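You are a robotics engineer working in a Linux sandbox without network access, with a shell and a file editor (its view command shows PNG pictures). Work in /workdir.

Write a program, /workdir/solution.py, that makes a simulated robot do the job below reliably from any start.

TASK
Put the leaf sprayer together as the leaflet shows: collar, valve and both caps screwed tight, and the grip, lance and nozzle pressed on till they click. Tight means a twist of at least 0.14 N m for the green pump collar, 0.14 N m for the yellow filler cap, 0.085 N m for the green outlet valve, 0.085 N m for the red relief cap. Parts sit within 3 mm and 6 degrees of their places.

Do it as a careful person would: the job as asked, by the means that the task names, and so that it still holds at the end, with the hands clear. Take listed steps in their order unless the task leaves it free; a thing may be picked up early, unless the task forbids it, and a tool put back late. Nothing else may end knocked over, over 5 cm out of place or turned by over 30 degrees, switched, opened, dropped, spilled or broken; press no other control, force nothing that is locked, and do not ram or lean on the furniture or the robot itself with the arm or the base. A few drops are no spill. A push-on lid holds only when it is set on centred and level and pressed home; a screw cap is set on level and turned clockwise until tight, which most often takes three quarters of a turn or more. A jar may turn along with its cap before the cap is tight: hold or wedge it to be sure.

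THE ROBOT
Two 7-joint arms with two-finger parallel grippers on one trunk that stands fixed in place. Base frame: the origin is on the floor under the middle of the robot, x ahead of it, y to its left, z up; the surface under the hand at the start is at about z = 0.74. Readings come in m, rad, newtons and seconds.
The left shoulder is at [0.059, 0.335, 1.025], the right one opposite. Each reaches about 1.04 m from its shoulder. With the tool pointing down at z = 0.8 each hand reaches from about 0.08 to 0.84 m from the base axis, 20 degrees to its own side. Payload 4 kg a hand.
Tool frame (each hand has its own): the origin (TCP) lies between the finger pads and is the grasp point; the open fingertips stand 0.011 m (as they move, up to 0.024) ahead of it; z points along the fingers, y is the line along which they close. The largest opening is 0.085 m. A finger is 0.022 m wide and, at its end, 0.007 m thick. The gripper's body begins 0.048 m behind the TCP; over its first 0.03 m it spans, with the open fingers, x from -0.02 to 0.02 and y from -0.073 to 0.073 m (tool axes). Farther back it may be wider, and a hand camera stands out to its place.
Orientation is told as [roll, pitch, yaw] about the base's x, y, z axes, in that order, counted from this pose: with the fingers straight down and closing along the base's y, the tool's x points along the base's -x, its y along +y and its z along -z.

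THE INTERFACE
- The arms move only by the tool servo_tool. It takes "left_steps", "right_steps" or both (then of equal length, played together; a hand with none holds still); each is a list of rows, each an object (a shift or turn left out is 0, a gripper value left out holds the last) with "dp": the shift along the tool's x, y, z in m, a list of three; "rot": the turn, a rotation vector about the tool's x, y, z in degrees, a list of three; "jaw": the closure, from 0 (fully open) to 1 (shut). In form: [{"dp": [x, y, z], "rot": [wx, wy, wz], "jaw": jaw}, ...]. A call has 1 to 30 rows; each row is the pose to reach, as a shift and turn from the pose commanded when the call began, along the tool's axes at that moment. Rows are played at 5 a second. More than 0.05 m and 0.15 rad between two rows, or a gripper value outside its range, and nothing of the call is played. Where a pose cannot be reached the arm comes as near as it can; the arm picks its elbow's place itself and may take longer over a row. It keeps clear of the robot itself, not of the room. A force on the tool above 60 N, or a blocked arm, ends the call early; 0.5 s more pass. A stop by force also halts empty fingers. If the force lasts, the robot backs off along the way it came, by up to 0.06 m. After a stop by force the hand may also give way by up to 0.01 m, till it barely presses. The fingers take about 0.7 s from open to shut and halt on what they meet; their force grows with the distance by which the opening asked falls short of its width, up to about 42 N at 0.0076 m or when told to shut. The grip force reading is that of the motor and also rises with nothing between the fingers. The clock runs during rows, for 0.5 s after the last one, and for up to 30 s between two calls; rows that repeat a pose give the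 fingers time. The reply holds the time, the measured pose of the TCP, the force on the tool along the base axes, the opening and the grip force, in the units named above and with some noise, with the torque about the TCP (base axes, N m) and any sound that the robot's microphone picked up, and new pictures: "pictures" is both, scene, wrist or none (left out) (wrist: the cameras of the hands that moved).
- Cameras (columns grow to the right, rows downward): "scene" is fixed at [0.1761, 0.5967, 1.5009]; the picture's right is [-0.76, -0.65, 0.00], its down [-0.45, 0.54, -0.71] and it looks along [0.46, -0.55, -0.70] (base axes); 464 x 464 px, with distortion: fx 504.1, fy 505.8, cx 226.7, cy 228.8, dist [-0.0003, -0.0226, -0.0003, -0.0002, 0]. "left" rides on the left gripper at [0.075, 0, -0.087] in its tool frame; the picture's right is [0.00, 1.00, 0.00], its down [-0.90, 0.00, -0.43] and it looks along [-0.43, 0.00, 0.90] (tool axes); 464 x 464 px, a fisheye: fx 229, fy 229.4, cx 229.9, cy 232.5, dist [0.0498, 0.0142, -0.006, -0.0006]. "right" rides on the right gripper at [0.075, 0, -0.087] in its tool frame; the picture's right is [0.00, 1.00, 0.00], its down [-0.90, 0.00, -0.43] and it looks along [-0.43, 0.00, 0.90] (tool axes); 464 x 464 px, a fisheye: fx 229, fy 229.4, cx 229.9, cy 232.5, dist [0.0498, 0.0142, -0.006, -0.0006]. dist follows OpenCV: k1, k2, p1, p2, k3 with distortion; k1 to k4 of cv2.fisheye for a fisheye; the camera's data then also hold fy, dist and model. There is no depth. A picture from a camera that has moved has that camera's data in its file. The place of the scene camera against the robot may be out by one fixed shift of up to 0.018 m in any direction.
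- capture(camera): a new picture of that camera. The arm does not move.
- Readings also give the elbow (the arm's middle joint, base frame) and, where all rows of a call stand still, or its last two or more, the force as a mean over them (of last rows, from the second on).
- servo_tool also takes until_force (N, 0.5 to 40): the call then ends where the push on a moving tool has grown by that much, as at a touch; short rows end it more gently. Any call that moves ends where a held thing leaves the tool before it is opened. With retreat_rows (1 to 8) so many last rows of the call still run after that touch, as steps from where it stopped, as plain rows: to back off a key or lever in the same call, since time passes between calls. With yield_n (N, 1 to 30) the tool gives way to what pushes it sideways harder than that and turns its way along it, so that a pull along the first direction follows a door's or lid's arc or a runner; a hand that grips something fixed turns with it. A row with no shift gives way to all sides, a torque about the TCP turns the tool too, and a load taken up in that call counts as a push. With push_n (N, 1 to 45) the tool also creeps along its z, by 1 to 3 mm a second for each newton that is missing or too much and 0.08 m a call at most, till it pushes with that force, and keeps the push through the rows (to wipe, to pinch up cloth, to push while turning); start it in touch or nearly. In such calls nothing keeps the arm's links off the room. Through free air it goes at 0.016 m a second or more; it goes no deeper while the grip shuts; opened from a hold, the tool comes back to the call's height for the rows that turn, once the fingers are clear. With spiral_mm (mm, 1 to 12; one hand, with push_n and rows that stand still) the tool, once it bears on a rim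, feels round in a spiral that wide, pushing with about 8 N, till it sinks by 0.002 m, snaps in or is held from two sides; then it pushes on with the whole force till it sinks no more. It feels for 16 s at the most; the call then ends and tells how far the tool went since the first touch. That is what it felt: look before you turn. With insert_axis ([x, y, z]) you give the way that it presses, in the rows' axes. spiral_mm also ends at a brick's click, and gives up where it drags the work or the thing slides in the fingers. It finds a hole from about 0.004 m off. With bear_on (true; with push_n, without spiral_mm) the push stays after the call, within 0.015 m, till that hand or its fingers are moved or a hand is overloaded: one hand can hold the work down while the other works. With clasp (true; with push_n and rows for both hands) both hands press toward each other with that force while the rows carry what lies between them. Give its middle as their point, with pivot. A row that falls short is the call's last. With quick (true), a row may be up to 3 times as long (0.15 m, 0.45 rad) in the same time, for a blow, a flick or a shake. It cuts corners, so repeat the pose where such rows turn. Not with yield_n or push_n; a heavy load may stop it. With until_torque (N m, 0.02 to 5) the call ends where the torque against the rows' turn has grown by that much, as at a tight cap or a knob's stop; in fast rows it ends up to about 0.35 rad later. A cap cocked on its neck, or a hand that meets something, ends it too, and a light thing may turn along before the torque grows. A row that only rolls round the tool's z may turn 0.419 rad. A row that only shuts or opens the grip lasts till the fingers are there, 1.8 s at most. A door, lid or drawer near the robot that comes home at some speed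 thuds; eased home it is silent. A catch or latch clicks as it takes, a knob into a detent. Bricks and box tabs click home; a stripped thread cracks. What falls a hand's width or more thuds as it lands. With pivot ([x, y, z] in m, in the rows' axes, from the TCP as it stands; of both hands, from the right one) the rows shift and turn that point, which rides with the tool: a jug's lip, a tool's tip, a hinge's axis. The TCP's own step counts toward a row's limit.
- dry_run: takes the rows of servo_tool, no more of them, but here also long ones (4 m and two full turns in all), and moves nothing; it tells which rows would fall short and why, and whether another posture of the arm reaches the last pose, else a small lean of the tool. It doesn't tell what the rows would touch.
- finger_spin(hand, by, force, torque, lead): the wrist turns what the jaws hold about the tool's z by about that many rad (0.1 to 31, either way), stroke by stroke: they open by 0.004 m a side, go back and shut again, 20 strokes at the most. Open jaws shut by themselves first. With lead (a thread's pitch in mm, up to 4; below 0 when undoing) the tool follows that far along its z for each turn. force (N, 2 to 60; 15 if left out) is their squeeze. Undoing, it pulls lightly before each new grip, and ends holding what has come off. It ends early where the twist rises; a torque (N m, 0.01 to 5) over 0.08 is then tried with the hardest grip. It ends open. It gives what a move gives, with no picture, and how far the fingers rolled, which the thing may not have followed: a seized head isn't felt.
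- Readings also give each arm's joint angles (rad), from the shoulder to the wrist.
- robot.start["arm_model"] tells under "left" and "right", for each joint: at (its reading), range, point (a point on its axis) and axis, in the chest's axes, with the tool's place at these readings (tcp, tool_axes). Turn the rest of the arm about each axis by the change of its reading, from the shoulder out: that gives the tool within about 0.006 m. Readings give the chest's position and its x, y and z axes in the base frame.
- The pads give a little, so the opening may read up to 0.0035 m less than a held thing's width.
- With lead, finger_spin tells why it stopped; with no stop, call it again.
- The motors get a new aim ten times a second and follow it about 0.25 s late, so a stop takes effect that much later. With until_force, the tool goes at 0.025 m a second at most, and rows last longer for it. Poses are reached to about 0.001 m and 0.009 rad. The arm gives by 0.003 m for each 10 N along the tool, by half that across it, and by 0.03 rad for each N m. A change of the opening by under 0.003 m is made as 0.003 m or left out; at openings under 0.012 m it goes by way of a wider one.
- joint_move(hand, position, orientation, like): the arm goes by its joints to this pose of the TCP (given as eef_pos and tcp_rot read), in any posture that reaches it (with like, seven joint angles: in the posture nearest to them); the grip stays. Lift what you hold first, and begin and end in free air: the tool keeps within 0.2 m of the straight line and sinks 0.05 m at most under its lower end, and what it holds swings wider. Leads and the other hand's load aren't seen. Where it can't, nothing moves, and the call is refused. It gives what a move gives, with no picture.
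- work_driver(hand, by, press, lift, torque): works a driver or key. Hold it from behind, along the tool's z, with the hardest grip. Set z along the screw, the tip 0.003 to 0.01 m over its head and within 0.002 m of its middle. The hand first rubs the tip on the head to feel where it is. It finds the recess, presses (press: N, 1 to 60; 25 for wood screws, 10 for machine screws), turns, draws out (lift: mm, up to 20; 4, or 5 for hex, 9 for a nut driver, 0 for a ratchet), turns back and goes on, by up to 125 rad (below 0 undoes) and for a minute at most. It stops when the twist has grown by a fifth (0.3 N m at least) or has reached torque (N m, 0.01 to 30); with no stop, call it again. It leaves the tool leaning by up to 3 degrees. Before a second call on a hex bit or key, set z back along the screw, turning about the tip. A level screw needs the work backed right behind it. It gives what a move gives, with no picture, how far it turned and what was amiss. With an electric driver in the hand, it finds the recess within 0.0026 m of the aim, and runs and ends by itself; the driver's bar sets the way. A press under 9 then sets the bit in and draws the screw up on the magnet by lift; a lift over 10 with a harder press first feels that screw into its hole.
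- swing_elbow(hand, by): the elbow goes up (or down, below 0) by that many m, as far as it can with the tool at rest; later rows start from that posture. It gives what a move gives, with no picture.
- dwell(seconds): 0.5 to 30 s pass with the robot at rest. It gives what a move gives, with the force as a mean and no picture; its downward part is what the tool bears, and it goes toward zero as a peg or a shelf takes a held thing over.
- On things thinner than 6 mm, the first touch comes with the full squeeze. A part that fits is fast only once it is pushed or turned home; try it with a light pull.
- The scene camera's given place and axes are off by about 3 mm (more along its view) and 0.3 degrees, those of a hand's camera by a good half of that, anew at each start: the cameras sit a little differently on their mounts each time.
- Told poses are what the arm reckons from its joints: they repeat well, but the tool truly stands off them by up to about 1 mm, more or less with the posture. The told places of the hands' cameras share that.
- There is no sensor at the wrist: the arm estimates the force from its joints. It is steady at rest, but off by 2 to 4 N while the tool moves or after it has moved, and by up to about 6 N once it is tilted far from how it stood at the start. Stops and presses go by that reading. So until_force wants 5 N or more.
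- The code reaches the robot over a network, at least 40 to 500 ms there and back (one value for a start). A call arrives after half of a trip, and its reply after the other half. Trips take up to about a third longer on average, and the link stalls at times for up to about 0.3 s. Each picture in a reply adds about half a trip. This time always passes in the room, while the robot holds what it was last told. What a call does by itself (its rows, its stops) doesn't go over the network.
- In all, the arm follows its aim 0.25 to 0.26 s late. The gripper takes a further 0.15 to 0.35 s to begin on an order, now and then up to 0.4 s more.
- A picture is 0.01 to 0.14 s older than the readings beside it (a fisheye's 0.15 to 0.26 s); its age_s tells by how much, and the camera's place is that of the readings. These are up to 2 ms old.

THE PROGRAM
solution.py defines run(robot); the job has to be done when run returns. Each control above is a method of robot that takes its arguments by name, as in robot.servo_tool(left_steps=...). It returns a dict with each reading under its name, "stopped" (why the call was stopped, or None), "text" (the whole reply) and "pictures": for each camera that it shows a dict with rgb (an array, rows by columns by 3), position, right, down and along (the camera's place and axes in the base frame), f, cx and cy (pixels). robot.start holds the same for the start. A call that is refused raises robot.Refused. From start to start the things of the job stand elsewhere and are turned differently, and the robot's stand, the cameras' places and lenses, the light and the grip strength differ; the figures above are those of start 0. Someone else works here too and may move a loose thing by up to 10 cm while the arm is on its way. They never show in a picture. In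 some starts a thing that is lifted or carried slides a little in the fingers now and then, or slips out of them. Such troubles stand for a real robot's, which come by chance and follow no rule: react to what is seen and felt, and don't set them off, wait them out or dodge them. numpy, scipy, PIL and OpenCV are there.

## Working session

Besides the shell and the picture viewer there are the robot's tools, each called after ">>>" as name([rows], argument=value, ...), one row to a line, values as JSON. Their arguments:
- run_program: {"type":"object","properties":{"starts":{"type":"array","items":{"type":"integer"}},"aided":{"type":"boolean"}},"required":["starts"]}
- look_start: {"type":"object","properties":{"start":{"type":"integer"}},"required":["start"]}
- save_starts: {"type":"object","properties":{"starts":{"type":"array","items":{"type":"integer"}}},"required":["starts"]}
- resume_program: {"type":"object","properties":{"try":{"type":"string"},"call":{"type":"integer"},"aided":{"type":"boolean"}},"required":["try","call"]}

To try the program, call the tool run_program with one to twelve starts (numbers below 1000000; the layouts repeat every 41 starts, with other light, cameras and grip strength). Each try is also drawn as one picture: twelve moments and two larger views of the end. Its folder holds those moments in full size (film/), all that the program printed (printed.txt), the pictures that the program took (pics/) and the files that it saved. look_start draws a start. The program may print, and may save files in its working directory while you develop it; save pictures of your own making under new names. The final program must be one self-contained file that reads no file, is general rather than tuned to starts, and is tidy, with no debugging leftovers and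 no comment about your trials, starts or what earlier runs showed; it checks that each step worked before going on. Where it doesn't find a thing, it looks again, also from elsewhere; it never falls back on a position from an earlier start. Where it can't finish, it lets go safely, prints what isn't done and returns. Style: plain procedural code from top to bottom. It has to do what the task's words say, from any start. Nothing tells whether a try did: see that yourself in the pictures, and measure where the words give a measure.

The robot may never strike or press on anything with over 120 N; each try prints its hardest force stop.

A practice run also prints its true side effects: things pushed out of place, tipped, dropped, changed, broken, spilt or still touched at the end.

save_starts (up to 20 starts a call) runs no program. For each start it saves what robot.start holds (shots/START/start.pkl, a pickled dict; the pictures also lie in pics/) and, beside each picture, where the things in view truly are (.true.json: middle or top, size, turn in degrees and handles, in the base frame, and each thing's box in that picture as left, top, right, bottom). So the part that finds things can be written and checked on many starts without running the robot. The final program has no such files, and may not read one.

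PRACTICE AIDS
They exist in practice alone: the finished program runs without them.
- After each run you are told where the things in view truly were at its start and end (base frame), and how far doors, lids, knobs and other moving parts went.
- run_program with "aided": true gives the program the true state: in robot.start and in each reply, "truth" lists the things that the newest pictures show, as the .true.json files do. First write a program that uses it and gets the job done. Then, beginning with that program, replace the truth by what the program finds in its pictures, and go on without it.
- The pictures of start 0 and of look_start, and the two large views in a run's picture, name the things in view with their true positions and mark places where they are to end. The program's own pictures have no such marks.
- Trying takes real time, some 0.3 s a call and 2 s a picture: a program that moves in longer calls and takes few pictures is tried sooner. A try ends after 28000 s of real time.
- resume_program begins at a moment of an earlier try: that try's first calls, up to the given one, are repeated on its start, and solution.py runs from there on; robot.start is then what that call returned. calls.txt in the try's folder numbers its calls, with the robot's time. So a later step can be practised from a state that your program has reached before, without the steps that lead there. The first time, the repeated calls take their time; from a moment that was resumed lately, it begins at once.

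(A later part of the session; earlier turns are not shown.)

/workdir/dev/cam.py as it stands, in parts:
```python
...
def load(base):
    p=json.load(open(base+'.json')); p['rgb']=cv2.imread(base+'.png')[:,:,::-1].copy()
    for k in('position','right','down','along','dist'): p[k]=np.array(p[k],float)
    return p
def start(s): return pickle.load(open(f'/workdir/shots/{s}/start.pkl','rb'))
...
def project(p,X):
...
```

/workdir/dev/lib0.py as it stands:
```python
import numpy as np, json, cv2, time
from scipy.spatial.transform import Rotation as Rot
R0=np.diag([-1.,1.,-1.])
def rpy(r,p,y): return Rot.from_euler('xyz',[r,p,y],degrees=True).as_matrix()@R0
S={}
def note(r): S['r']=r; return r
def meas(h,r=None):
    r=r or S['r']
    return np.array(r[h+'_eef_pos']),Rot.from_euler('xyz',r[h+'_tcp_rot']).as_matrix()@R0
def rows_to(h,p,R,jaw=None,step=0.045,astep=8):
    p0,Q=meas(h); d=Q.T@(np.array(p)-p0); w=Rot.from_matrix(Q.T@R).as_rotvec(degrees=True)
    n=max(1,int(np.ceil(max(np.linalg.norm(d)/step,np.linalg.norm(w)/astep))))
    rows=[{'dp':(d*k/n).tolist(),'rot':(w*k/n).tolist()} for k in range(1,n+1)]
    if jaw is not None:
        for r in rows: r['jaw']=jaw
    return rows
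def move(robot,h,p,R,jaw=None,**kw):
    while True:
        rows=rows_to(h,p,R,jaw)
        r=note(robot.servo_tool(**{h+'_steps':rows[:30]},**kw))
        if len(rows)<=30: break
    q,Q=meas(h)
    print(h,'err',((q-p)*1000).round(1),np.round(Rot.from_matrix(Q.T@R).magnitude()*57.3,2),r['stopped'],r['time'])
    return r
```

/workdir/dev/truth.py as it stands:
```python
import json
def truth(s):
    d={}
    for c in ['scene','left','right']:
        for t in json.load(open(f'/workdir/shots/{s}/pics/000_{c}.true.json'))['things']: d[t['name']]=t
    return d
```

```bash
cd /workdir/runs/004_start1 && ls . pics film && cut -c1-700 printed.txt | head -70; cat calls.txt | cut -c1-200 | head; python3 - <<'E'
import sys; sys.path.insert(0,'/workdir/dev')
from cam import *
import glob
fs=sorted(glob.glob('pics/*left.png'))
print(fs)
k=np.array([0.61,-0.075,0])
u=np.array([0.48,0,0.877])
V,Y=np.meshgrid(np.arange(0.32,-0.02,-0.00022),np.arange(0.50,0.04,-0.00022),indexing='ij')
X=k+np.array([0.178,0,0.742])+V[...,None]*u+Y[...,None]*np.array([0,1,0])
best=np.zeros(V.shape);out=np.zeros(V.shape+(3,),np.uint8)
for f in fs:
    p=load(f[:-4]); uv=project(p,X).astype(np.float32)
    d=X-p['position'];r=np.linalg.norm(d,axis=-1)
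    w=np.abs(d@np.array([-0.877,0,0.48]))/r**3
    ok=(uv[...,1]<255)&(uv[...,1]>20)&(abs(uv[...,0]-230)<150)
    w=w*ok
    im=cv2.remap(p['rgb'],uv[...,0],uv[...,1],cv2.INTER_CUBIC)
    m=w>best; out[m]=im[m]; best[m]=w[m]
cv2.imwrite('/workdir/dev/leaf.png',out[:,:,::-1])
E
```

```text
.:
calls.txt
film
film.png
pics
printed.txt
solution.py

film:
00_0s.png
01_6s.png
02_6s.png
03_11s.png
04_11s.png
05_18s.png
06_18s.png
07_24s.png
08_24s.png
09_29s.png
10_29s.png
11_33s.png

pics:
000_left.json
000_left.png
000_right.json
000_right.png
000_scene.json
000_scene.png
002_left.json
002_left.png
005_left.json
005_left.png
007_left.json
007_left.png
010_left.json
010_left.png
012_left.json
012_left.png
014_left.json
014_left.png
017_left.json
017_left.png
019_left.json
019_left.png
022_left.json
022_left.png
024_left.json
024_left.png
027_left.json
027_left.png
029_left.json
029_left.png
{'name': 'pump seal', 'centre': [0.457, 0.084, 0.752], 'size': [0.043, 0.043, 0.008], 'yaw': -143.0, 'tilt': 24, 'foot_top_z': [0.736, 0.768]}
left err [-0.3 -0.8  0.9] 0.16 None 3.0
time: 3.0
left_eef_pos: [0.899, 0.3442, 1.0296]
left_tcp_rot: [0.0, -0.962, -0.002]
left_wrist_force: [-0.5, 0.5, -0.3]
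left_ft_torque: [-0.19, 0.0, -0.27]
left_grip_width: 0.0853
left_grasp_force: 0.1
left_joint angles: [-0.398, 0.927, -0.846, 1.162, 1.372, 0.501, 2.271]
left_elbow: [0.365, 0.4659, 1.2809]
right_eef_pos: [0.432, -0.1584, 1.0763]
right_tcp_rot: [0.0, -0.002, 0.0]
right_wrist_force: [0.4, 0.5, 0.4]
right_ft_torque: [-0.08, 0.0, 0.05]
right_grip_width: 0.0853
right_grasp_force: 0.0
right_joint angles: [-0.122, 0.323, -0.77, 1.468, 0.225, 1.44, 2.489]
right_elbow: [0.188, -0.353, 1.4251]
left joints allow a turn about the tool's z of: [0.698, -6.283]
chest position: [0.0001, -0.0002, 1.0248]
chest axes: [[1.0, 0.0, 0.0], [0.0, 1.0, 0.0], [0.0, 0.0, 1.0]]
left err [ 1.   1.  -0.7] 0.11 None 5.8
left err [-0.1 -0.5 -0.4] 0.17 None 8.7
left err [0.7 0.4 1.4] 0.22 None 11.4
left err [-0.9 -1.  -2. ] 0.32 None 13.9
left err [-0.1  1.1  0.7] 0.28 None 16.0
left err [ 1.1 -0.7  0. ] 0.17 None 18.1
left err [-0.1 -0.9 -0.2] 0.18 None 20.8
left err [-0.6  1.9  0.2] 0.45 None 23.5
left err [0.3 0.1 1.2] 0.22 None 26.3
left err [-0.1  0.6  0.2] 0.49 None 28.9
left err [-1.7 10.  -1.2] 0.64 None 32.1
taken dict_keys(['stopped', 'text', 'taken', 'truth', 'pictures'])
{'stopped': None, 'text': 'left hand would fall short: row 2 (row 2: joint 4 at its end (1 is at the shoulder); short by 0.98 m and 0.0 rad; no clear posture reaches the last pose from here)', 'left hand would fall short': 'row 2 (row 2: joint 4 at its end (1 is at the shoulder); short by 0.98 m and 0.0 rad; no clear posture reaches the last pose from here)', 'truth': [{'name': 'pump seal', 'centre': [0.457, 0.084, 0.752], 'size': [0.043, 0.043, 0.008], 'yaw': -143.0, 'tilt': 24, 'foot_top_z': [0.736, 0.768]}, {'name': 'pump barrel', 'centre': [0.738, 0.15, 0.797], 'size': [0.042, 0.042, 0.096], 'yaw': -102.0, 'tilt': 0, 'foot_top_z':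 [0.749, 0.845]}, {'name': 'valve ball', 'centre': [0.439,
1 3.0 s servo_tool
2 3.4 s capture
3 5.8 s servo_tool
4 6.1 s capture
5 8.7 s servo_tool
6 9.0 s capture
7 11.4 s servo_tool
8 11.8 s capture
9 13.9 s servo_tool
10 14.2 s capture
['pics/000_left.png', 'pics/002_left.png', 'pics/005_left.png', 'pics/007_left.png', 'pics/010_left.png', 'pics/012_left.png', 'pics/014_left.png', 'pics/017_left.png', 'pics/019_left.png', 'pics/022_left.png', 'pics/024_left.png', 'pics/027_left.png', 'pics/029_left.png']
```

View /workdir/dev/leaf.png

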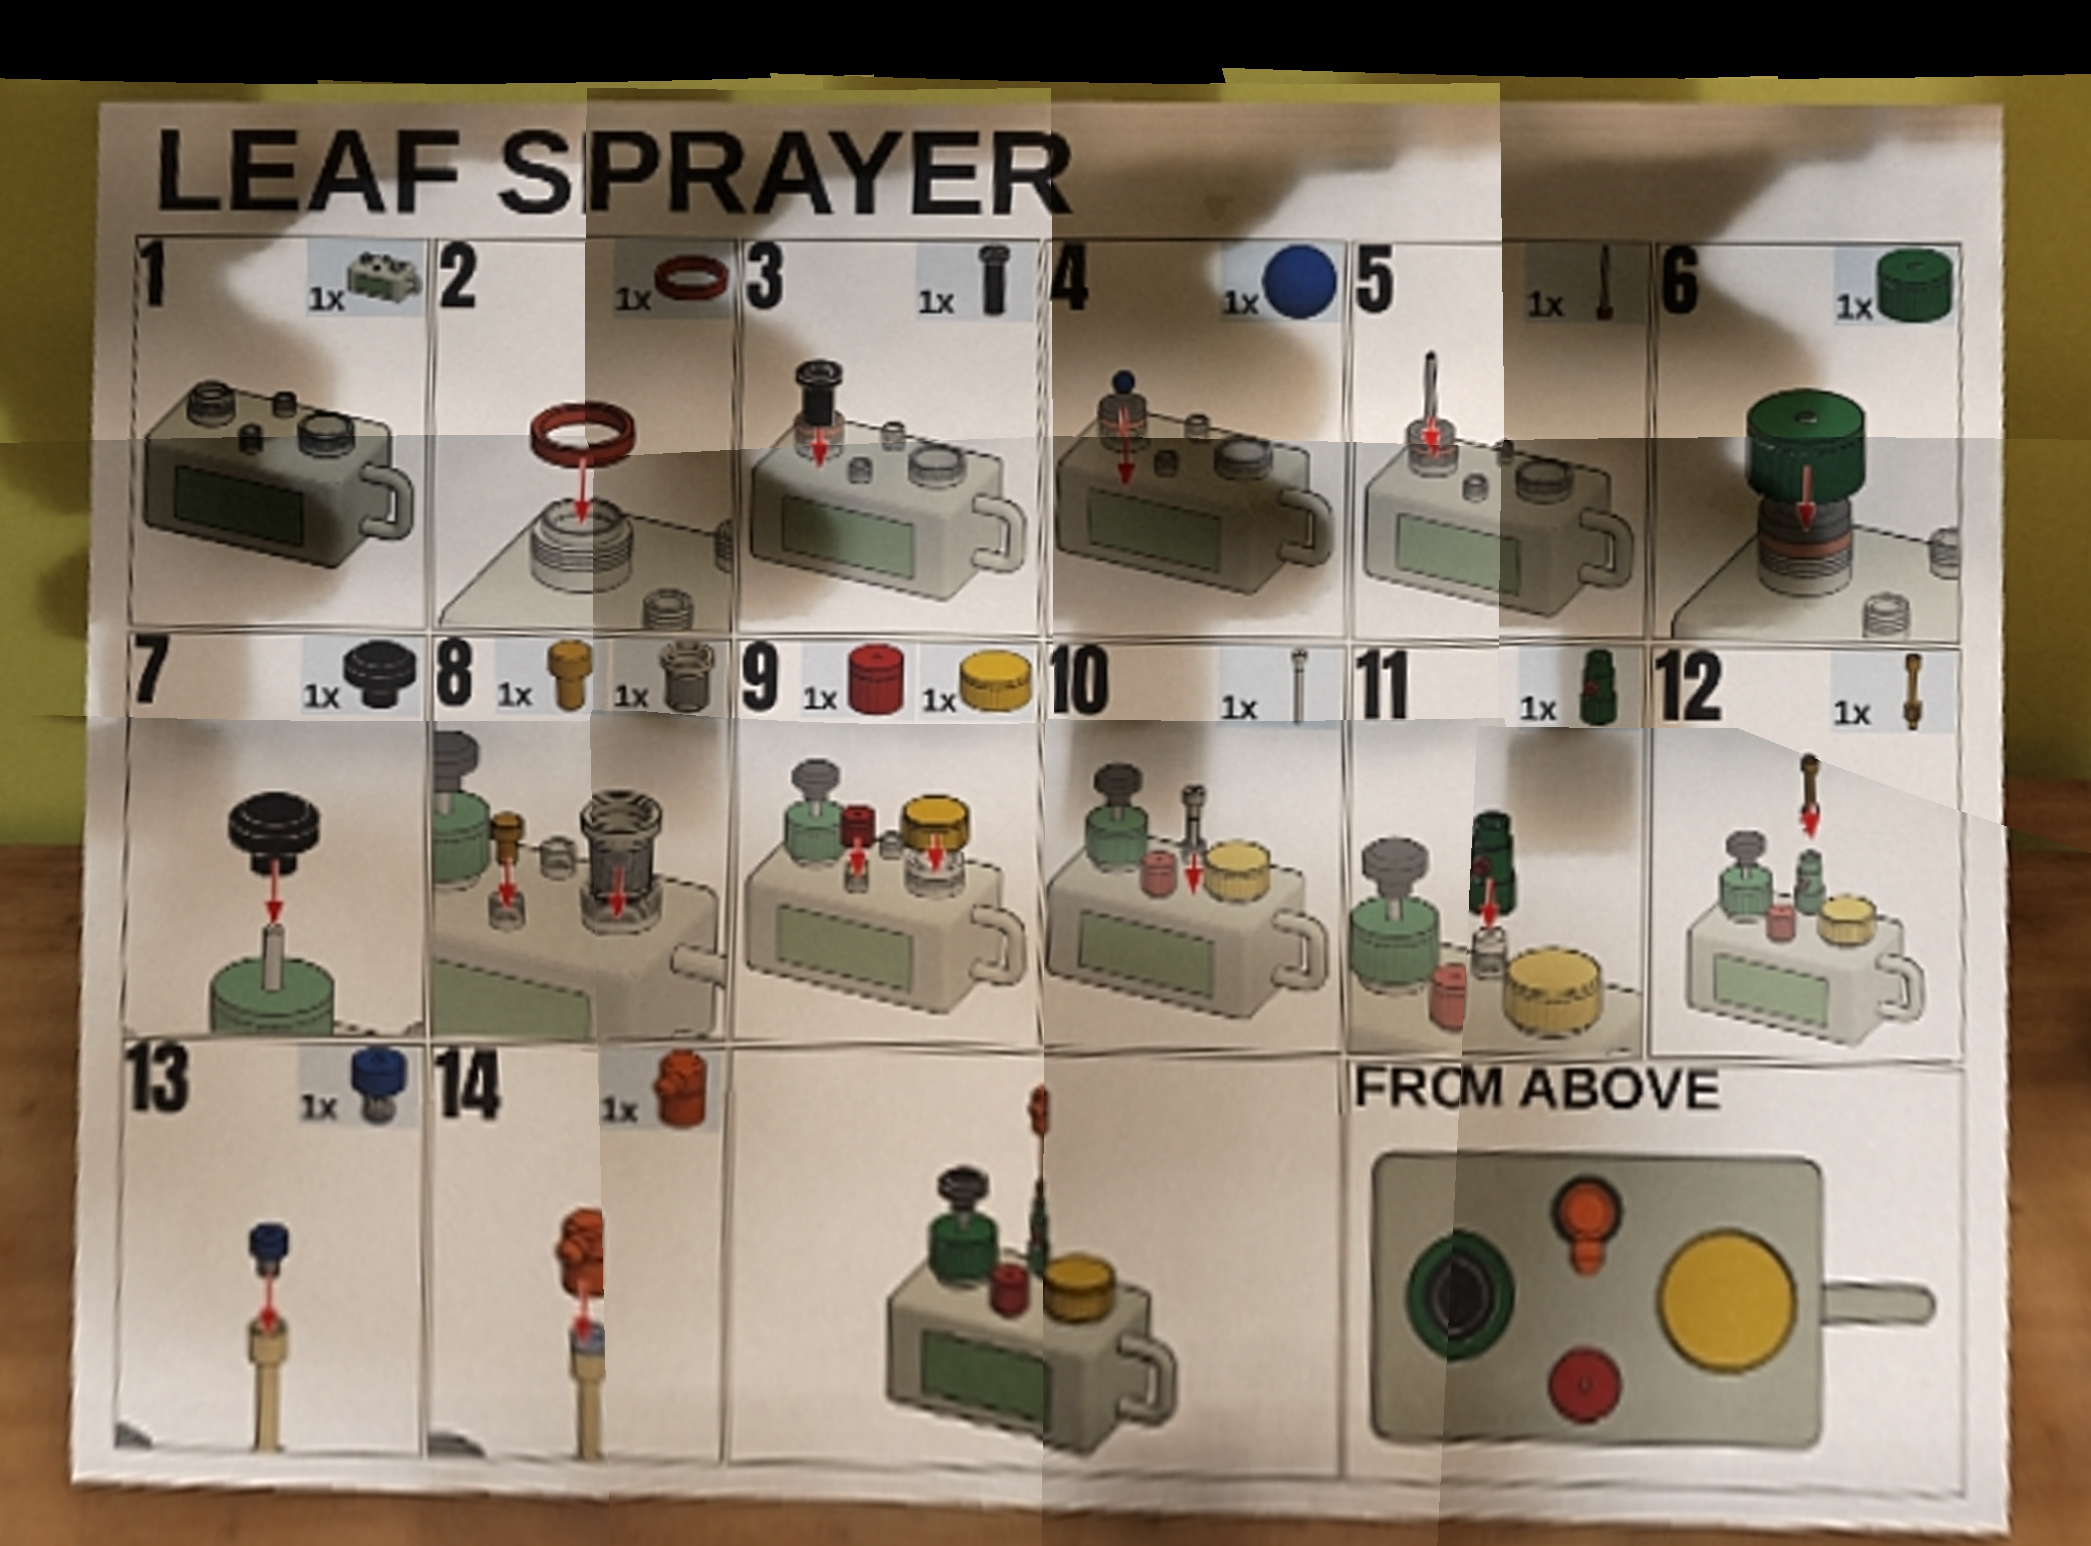

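```bash
cd /workdir
cat dev/lib0.py > solution.py; cat >> solution.py <<'E'
def look(robot,h,c,R,dist,off=-0.12):
    d=R@np.array([off,0,1.0]); d/=np.linalg.norm(d)
    p=np.array(c)-d*dist-R@np.array([0.075,0,-0.087])
    q,Q=meas(h)
    if np.linalg.norm((q-p)[:2])>0.06:
        z=max(0.93,q[2],p[2])
        move(robot,h,[q[0],q[1],z],Q); move(robot,h,[p[0],p[1],z],R)
    move(robot,h,p,R)
    robot.dwell(seconds=0.5)
    return robot.capture(camera=h)
def run(robot):
    note(robot.start)
    import os; print(os.getcwd(),os.cpu_count(),time.time())
    T={t['name']:t for t in robot.start['truth']}
    k=np.array(T['sprayer tank']['centre'])
    for R in (rpy(0,0,0),rpy(0,-35,0),rpy(0,-60,0)):
        for y in (-0.055,0,0.065):
            look(robot,'right',k+[0,y,0.05],R,0.125 if R[2,2]<-0.9 else 0.115)
    for n in ['green outlet valve','nozzle filter','orange nozzle','red relief cap','yellow filler cap']:
        for R in (rpy(0,0,0),rpy(0,-25,0)):
            look(robot,'right',np.array(T[n]['centre']),R,0.135 if R[2,2]<-0.99 else 0.12)
    move(robot,'right',[0.45,-0.4,1.0],rpy(0,0,0))
    for n in ['pump seal','valve ball','relief poppet']:
        for R in (rpy(0,0,0),rpy(0,-25,0)):
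            look(robot,'left',np.array(T[n]['centre']),R,0.135 if R[2,2]<-0.99 else 0.12)
    print(time.time())
E
python3 -c "
import importlib
for m in ['torch','sklearn','numba','matplotlib','skimage','mujoco','scipy','cv2','numpy']:
    try: print(m,importlib.import_module(m).__version__)
    except Exception as e: print(m,'no')
"; which gcc g++ cc
```

```text
torch no
sklearn no
numba no
matplotlib no
skimage no
mujoco 3.10.0
scipy 1.16.1
cv2 4.12.0
numpy 2.3.5which: no gcc in (/usr/local/sbin:/usr/local/bin:/usr/sbin:/usr/bin:/sbin:/bin)
which: no g++ in (/usr/local/sbin:/usr/local/bin:/usr/sbin:/usr/bin:/sbin:/bin)
which: no cc in (/usr/local/sbin:/usr/local/bin:/usr/sbin:/usr/bin:/sbin:/bin)
```

>>> run_program(starts=[1], aided=true)

```text
start 1: the program ran to its end; ended at 141 s after 104 calls; force stops 0; side effects: none; picture: runs/005_start1/film.png
truly, at the start (base frame, m): pump seal middle [0.457, 0.084, 0.752], turned -143.0 degrees; pump barrel middle [0.738, 0.15, 0.797], turned -102.0 degrees; valve ball middle [0.439, 0.203, 0.749], turned -43.0 degrees; pump plunger middle [0.67, 0.21, 0.803], turned -90.0 degrees; filler strainer middle [0.854, -0.116, 0.766], turned -158.0 degrees; dip tube middle [0.71, -0.4, 0.802], turned -90.0 degrees; nozzle filter middle [0.492, -0.298, 0.758], turned 61.0 degrees; relief poppet middle [0.496, 0.218, 0.763], turned -113.0 degrees; green pump collar middle [0.609, 0.222, 0.765], turned -143.0 degrees; yellow filler cap middle [0.63, -0.385, 0.762], turned 139.0 degrees; green outlet valve middle [0.51, -0.206, 0.762], turned -13.0 degrees; brass lance middle [0.68, 0.29, 0.793], turned -90.0 degrees; orange nozzle middle [0.626, -0.307, 0.759], turned 171.0 degrees; red relief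 cap middle [0.426, -0.4, 0.754], turned 96.0 degrees; sprayer tank middle [0.61, -0.075, 0.81], turned -90.0 degrees; sprayer board middle [0.61, -0.05, 0.759], turned -90.0 degrees
truly, at the end (base frame, m): pump seal middle [0.457, 0.084, 0.752], turned -143.0 degrees; pump barrel middle [0.738, 0.15, 0.797], turned -102.0 degrees; valve ball middle [0.439, 0.203, 0.749], turned -43.0 degrees; pump plunger middle [0.67, 0.21, 0.803], turned -90.0 degrees; filler strainer middle [0.854, -0.116, 0.766], turned -158.0 degrees; dip tube middle [0.71, -0.4, 0.802], turned -90.0 degrees; nozzle filter middle [0.492, -0.298, 0.758], turned 61.0 degrees; relief poppet middle [0.496, 0.218, 0.763], turned -113.0 degrees; green pump collar middle [0.609, 0.222, 0.765], turned -143.0 degrees; black pump grip middle [0.712, 0.062, 0.763], turned -51.0 degrees; yellow filler cap middle [0.63, -0.385, 0.762], turned 139.0 degrees; green outlet valve middle [0.51, -0.206, 0.762], turned -13.0 degrees; brass lance middle [0.68, 0.29, 0.793], turned -90.0 degrees; orange nozzle middle [0.626, -0.307, 0.759], turned 171.0 degrees; red relief cap middle [0.426, -0.4, 0.754], turned 96.0 degrees; sprayer tank middle [0.598, -0.073, 0.81], turned -89.0 degrees
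/workdir/runs/005_start1 2 1798182157.9712257
right err [0. 0. 0.] 0.0 None 1.4
right err [-0.5 -0.7 -0.2] 0.23 None 4.9
right err [-0.   0.5  0.9] 0.52 None 7.0
right err [-0.5 -0.3 -0.3] 0.33 None 10.2
right err [ 1.  -0.2 -0.2] 0.13 None 14.2
right err [-0.3  0.4 -0.8] 0.11 None 15.6
right err [-0.7 -0.2  0.8] 0.11 None 16.8
right err [ 0.4 -0.7 -0.6] 0.06 None 19.7
right err [-0.2  0.4  1.1] 0.58 None 22.0
right err [ 0.7  0.8 -0.4] 0.41 None 23.1
right err [-0.7 -0.9 -0.1] 0.21 None 26.2
right err [0.  0.1 0.3] 0.24 None 29.1
right err [ 0.6 -0.4 -0.7] 0.13 None 30.4
right err [-0.6  0.6 -0. ] 0.21 None 31.4
right err [ 0.3 -0.1  0.5] 0.06 None 34.5
right err [-0.7  0.3 -0.6] 0.33 None 36.8
right err [ 0.8 -0.2  0.7] 0.07 None 37.9
right err [0.2 0.1 0.4] 0.53 None 41.3
right err [-0.3  0.  -0.7] 0.11 None 44.3
right err [-0.1  0.1  0. ] 0.15 None 45.5
right err [-0.1 -0.2  0.2] 0.25 None 46.6
right err [ 1.  -0.3 -0.4] 0.16 None 49.5
right err [0.7 0.4 1.7] 0.44 None 52.5
right err [1.3 0.2 5. ] 0.86 None 53.9
right err [-0.7 -0.6  0.8] 1.06 None 57.7
right err [-1.   4.  -6.9] 2.0 None 61.2
right err [0.3 0.1 0.2] 0.35 None 62.9
right err [-0.2 -0.6 -0.5] 0.42 None 64.4
right err [0.7 0.  0. ] 0.38 None 68.5
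right err [-0.9  0.5  0.5] 0.18 None 72.3
right err [ 0.3 -0.5 -0.3] 0.33 None 74.3
right err [ 0.6  0.2 -0.3] 0.57 None 75.8
right err [-0.7 -0.3  0.2] 0.51 None 79.4
right err [0.4 0.2 0.6] 0.17 None 82.8
right err [ 0.5 -0.7  0. ] 0.31 None 84.7
right err [-0.7 -0.2 -0. ] 0.63 None 86.2
right err [ 0.2  0.  -0.1] 0.53 None 90.7
right err [0.1 0.4 0.4] 0.17 None 96.2
right err [ 0.3 -0.6 -1.5] 0.63 None 98.3
right err [0.8 0.3 0.4] 0.29 None 99.9
right err [-0.1 -0.2  0.3] 0.22 None 103.6
right err [-0.2 -1.   0.6] 0.21 None 108.0
left err [0.  0.  0.1] 0.0 None 109.2
left err [ 0.1 -0.5 -0.7] 0.24 None 110.9
left err [ 0.2 -0.8  0.4] 0.11 None 113.1
left err [0.3 0.3 0.3] 0.3 None 116.8
left err [-0.9  0.6 -0.2] 0.24 None 120.1
left err [ 0.2 -0.4  0. ] 0.31 None 121.8
left err [0.7 0.4 0.5] 0.26 None 123.2
left err [-0.4  0.3 -0.6] 0.12 None 127.4
left err [-0.1  0.1  0.9] 0.42 None 131.6
left err [-0.6 -0.2 -0.8] 0.27 None 133.2
left err [-0.3  0.1 -0.5] 0.16 None 134.9
left err [0.9 0.  0.5] 0.15 None 138.9
1798182317.461118
```

```bash
cd /workdir; ls runs; ls runs/*/pics | tail -30 | tr '\n' ' '
```

```text
004_start1
005_start1
057_right.json 057_right.png 063_right.json 063_right.png 067_right.json 067_right.png 073_right.json 073_right.png 076_right.json 076_right.png 083_right.json 083_right.png 086_right.json 086_right.png 093_right.json 093_right.png 096_right.json 096_right.png 104_left.json 104_left.png 107_left.json 107_left.png 113_left.json 113_left.png 117_left.json 117_left.png 123_left.json 123_left.png 126_left.json 126_left.png 
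```

```bash
cd /workdir/runs/005_start1 && cat > /workdir/dev/mont.py <<'E'
import cv2,numpy as np
def mont(ims,n,path):
    ims=list(ims)
    h=max(i.shape[0] for i in ims);w=max(i.shape[1] for i in ims)
    ims=[cv2.copyMakeBorder(i,0,h-i.shape[0],0,w-i.shape[1],0) for i in ims]
    while len(ims)%n: ims.append(np.zeros_like(ims[0]))
    cv2.imwrite(path,np.vstack([np.hstack(ims[i:i+n]) for i in range(0,len(ims),n)]))
E
python3 - <<'E'
import sys; sys.path.insert(0,'/workdir/dev')
from mont import *
import glob
fs=sorted(f for f in glob.glob('pics/*.png') if '000_' not in f)
print(fs)
ims=[]
for f in fs[:9]:
    im=cv2.resize(cv2.imread(f)[70:250,130:330],None,fx=3,fy=3,interpolation=cv2.INTER_CUBIC); cv2.putText(im,f[5:8],(5,20),0,0.7,(255,0,255),2); ims.append(im)
mont(ims,3,'/workdir/dev/a.png')
ims=[]
for f in fs[9:]:
    im=cv2.resize(cv2.imread(f)[90:230,160:300],None,fx=3,fy=3,interpolation=cv2.INTER_CUBIC); cv2.putText(im,f[5:8],(5,20),0,0.7,(255,0,255),2); ims.append(im)
mont(ims,4,'/workdir/dev/b.png')
E
```

```text
['pics/006_right.png', 'pics/009_right.png', 'pics/016_right.png', 'pics/022_right.png', 'pics/025_right.png', 'pics/031_right.png', 'pics/037_right.png', 'pics/041_right.png', 'pics/047_right.png', 'pics/053_right.png', 'pics/057_right.png', 'pics/063_right.png', 'pics/067_right.png', 'pics/073_right.png', 'pics/076_right.png', 'pics/083_right.png', 'pics/086_right.png', 'pics/093_right.png', 'pics/096_right.png', 'pics/104_left.png', 'pics/107_left.png', 'pics/113_left.png', 'pics/117_left.png', 'pics/123_left.png', 'pics/126_left.png']
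```

View /workdir/dev/a.png

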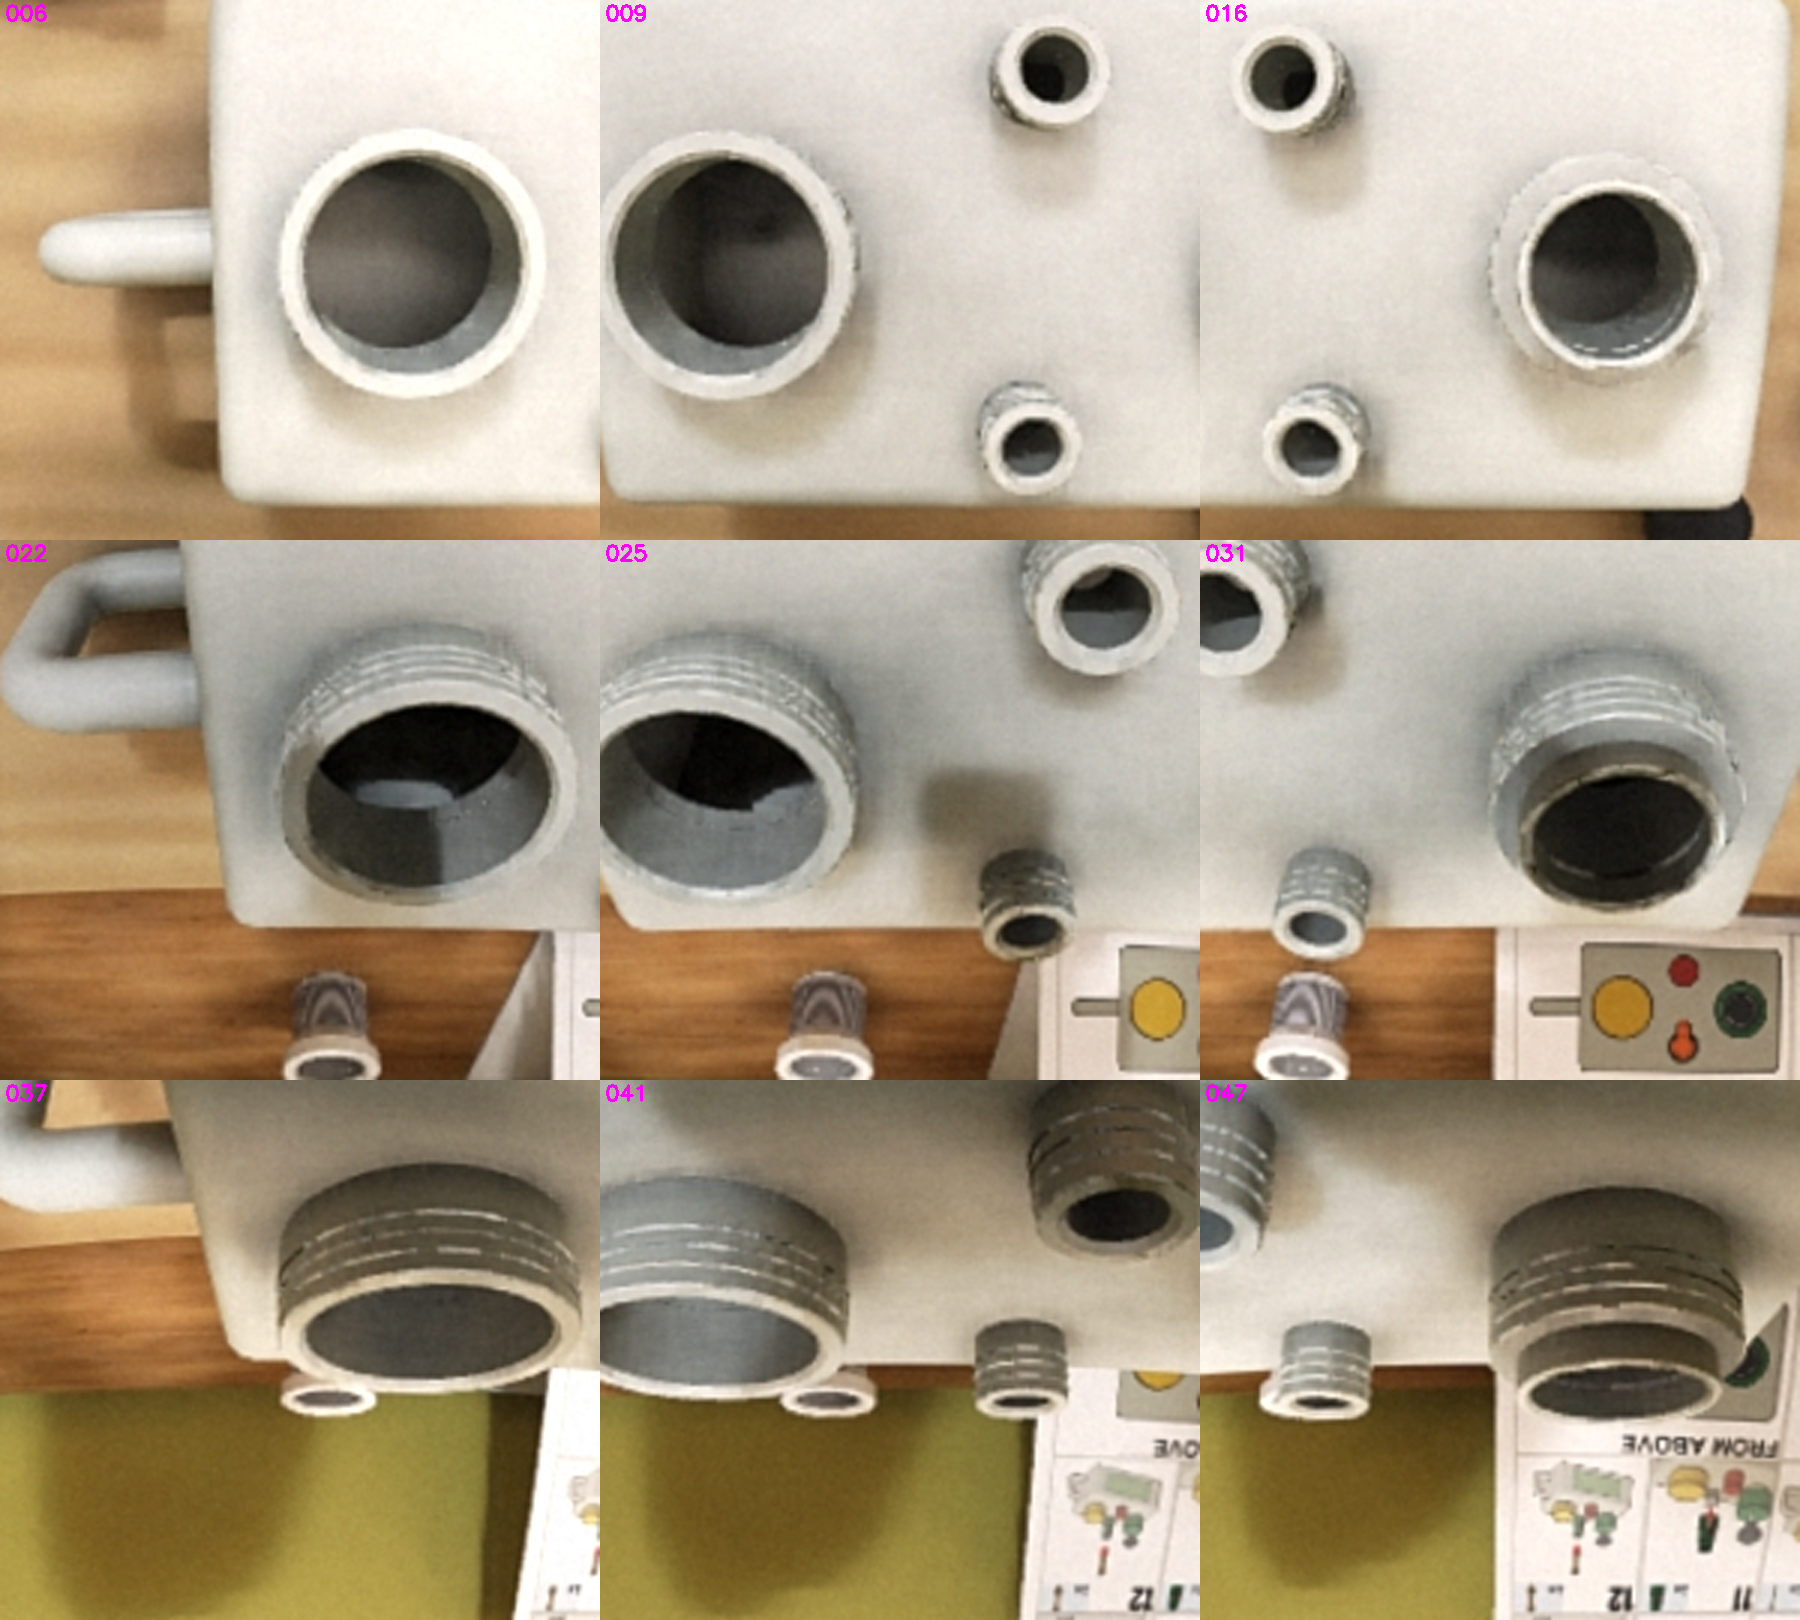

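View /workdir/dev/b.png

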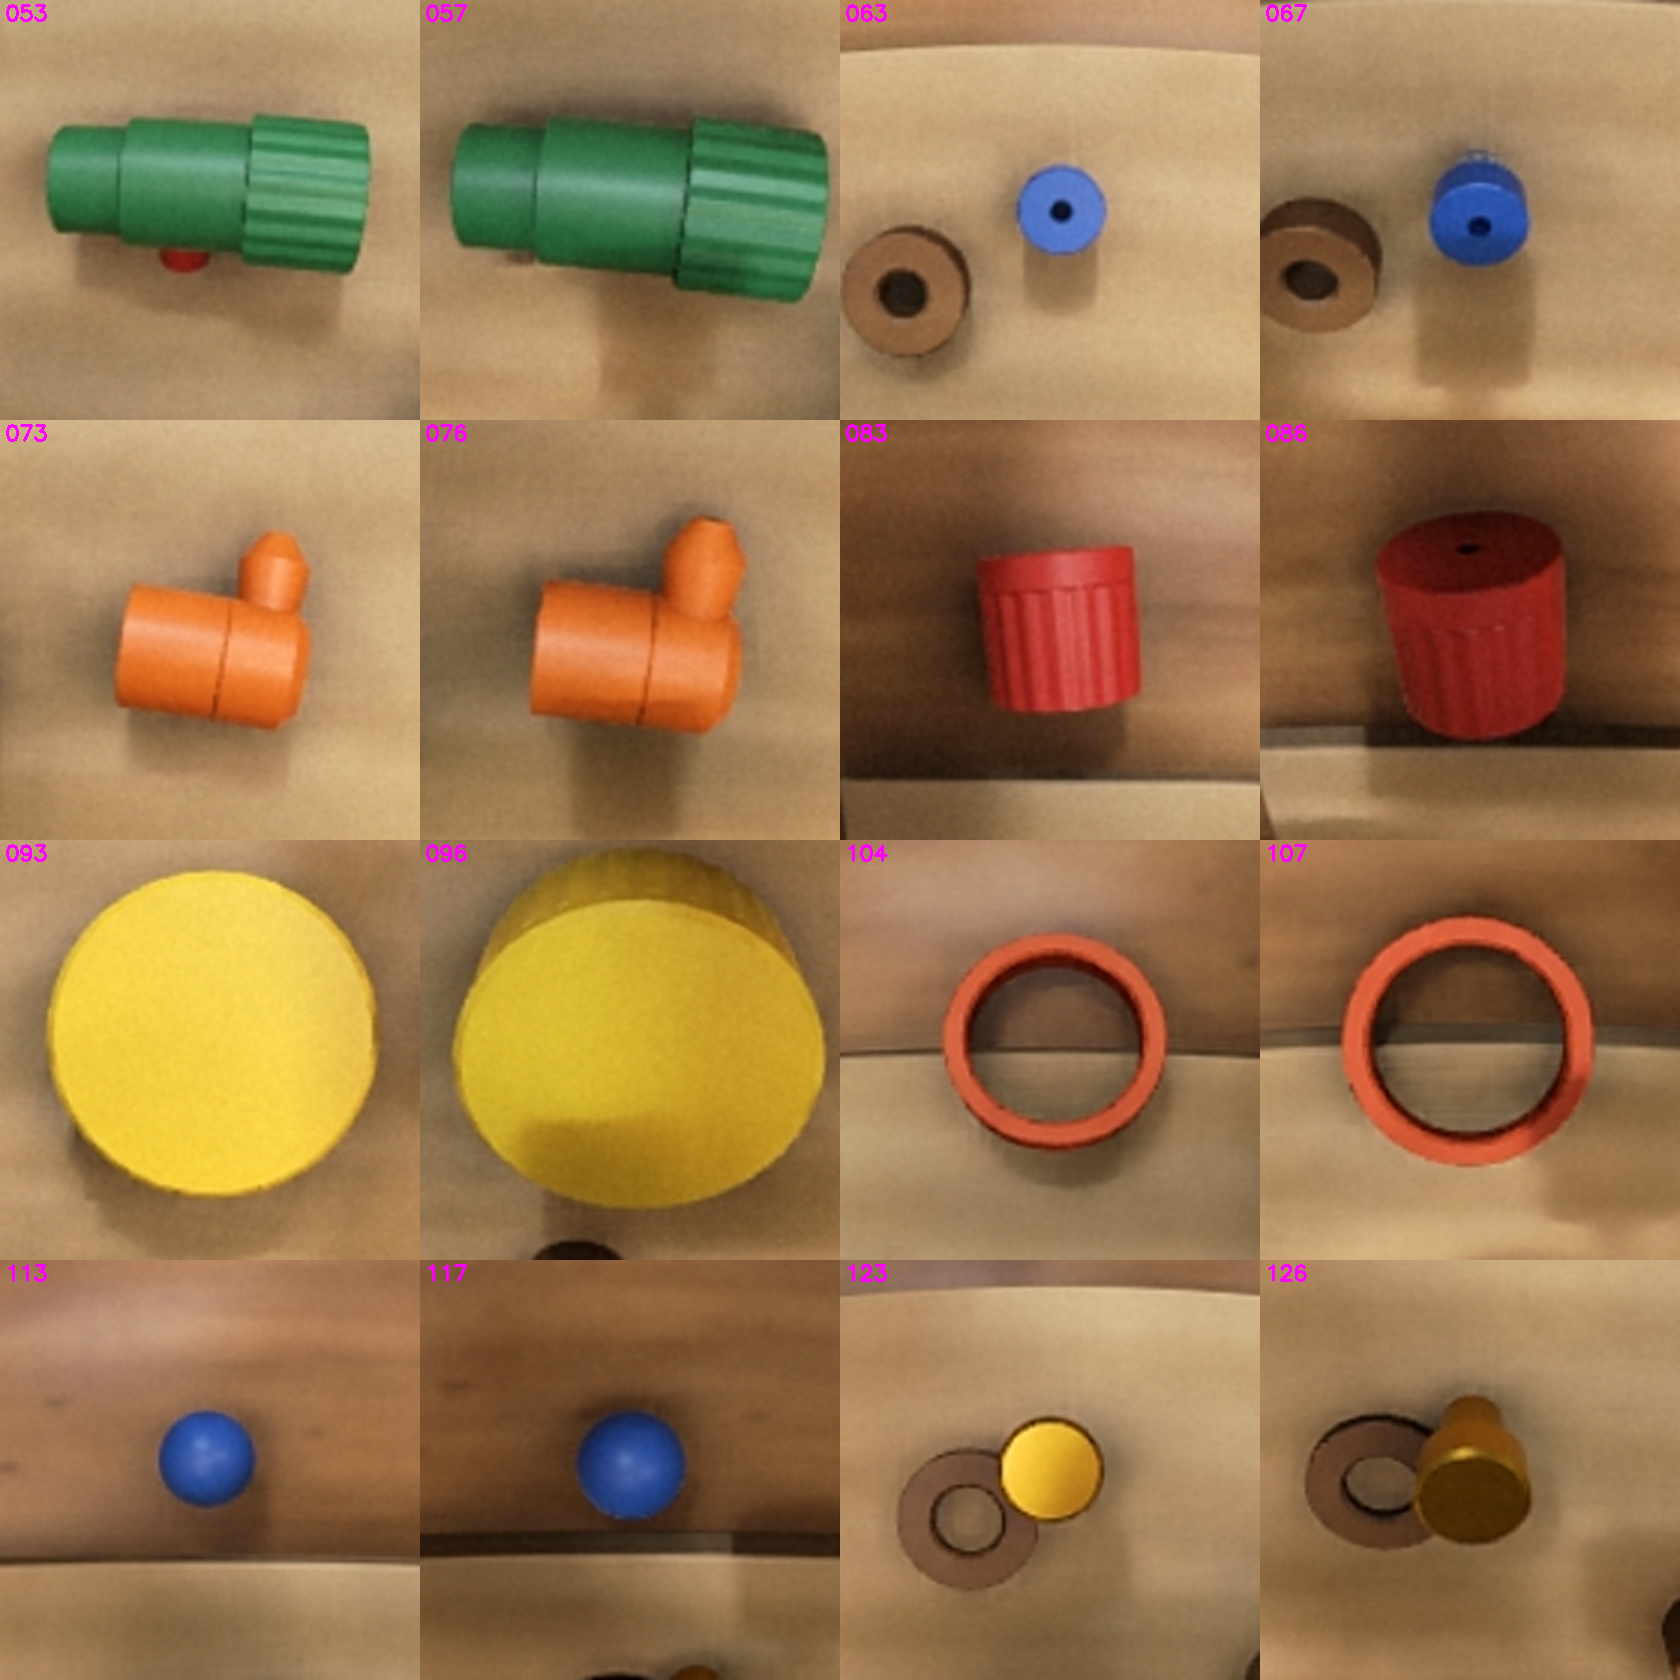

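```bash
cd /workdir && cat dev/lib0.py > solution.py; cat >> solution.py <<'E'
CAM=np.array([0.075,0,-0.087])
def run(robot):
    note(robot.start)
    # fine positioning test
    move(robot,'right',[0.5,-0.2,1.0],rpy(0,0,0))
    for i in range(4): move(robot,'right',[0.5,-0.2,1.0],rpy(0,0,0))
    for i in range(1,5): move(robot,'right',[0.5+0.0005*i,-0.2,1.0],rpy(0,0,0))
    for i in range(1,5): move(robot,'right',[0.502,-0.2,1.0-0.003*i],rpy(0,0,0))
    for i in range(3):
        r=note(robot.dwell(seconds=0.5)); print(r['right_eef_pos'],r['right_tcp_rot'],r['right_wrist_force'],r['right_ft_torque'])
    r=robot.capture(camera='right'); print({k:v for k,v in r['pictures']['right'].items() if k!='rgb'})
    move(robot,'right',[0.5,-0.12,1.0],rpy(0,0,0))
    # left camera looks along -y at the right hand
    R=rpy(0,-90,-90)@Rot.from_euler('y',10,degrees=True).as_matrix()
    print(R.round(2))
    R=rpy(-75,0,0)@Rot.from_euler('z',-90,degrees=True).as_matrix()
    print(R.round(2))
    move(robot,'left',[0.5,0.3,1.05],rpy(0,0,90))
    R=Rot.from_euler('x',-80,degrees=True).as_matrix()@rpy(0,0,90)
    print(R.round(2))
    move(robot,'left',np.array([0.5,0.16,1.06])-R@CAM,R)
    print(S['r']['text'])
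    for yaw,jaw in ((0,0),(0,0.65),(90,0.65),(90,0),(180,0)):
        move(robot,'right',[0.5,-0.12,1.0],rpy(0,0,yaw),jaw)
        r=note(robot.dwell(seconds=0.5)); print(r['right_grip_width'],r['right_grasp_force'],r['right_joint angles'],r['right_wrist_force'],r['right_ft_torque'])
        robot.capture(camera='left')
    for j in (0.1,0.2,0.3,0.4,0.5,0.6,0.7,0.8,0.9,1.0):
        r=note(robot.servo_tool(right_steps=[{'jaw':j}])); print(j,r['right_grip_width'],r['right_grasp_force'],r['time'])
    robot.capture(camera='right')
E
```

```text
(no output)
```

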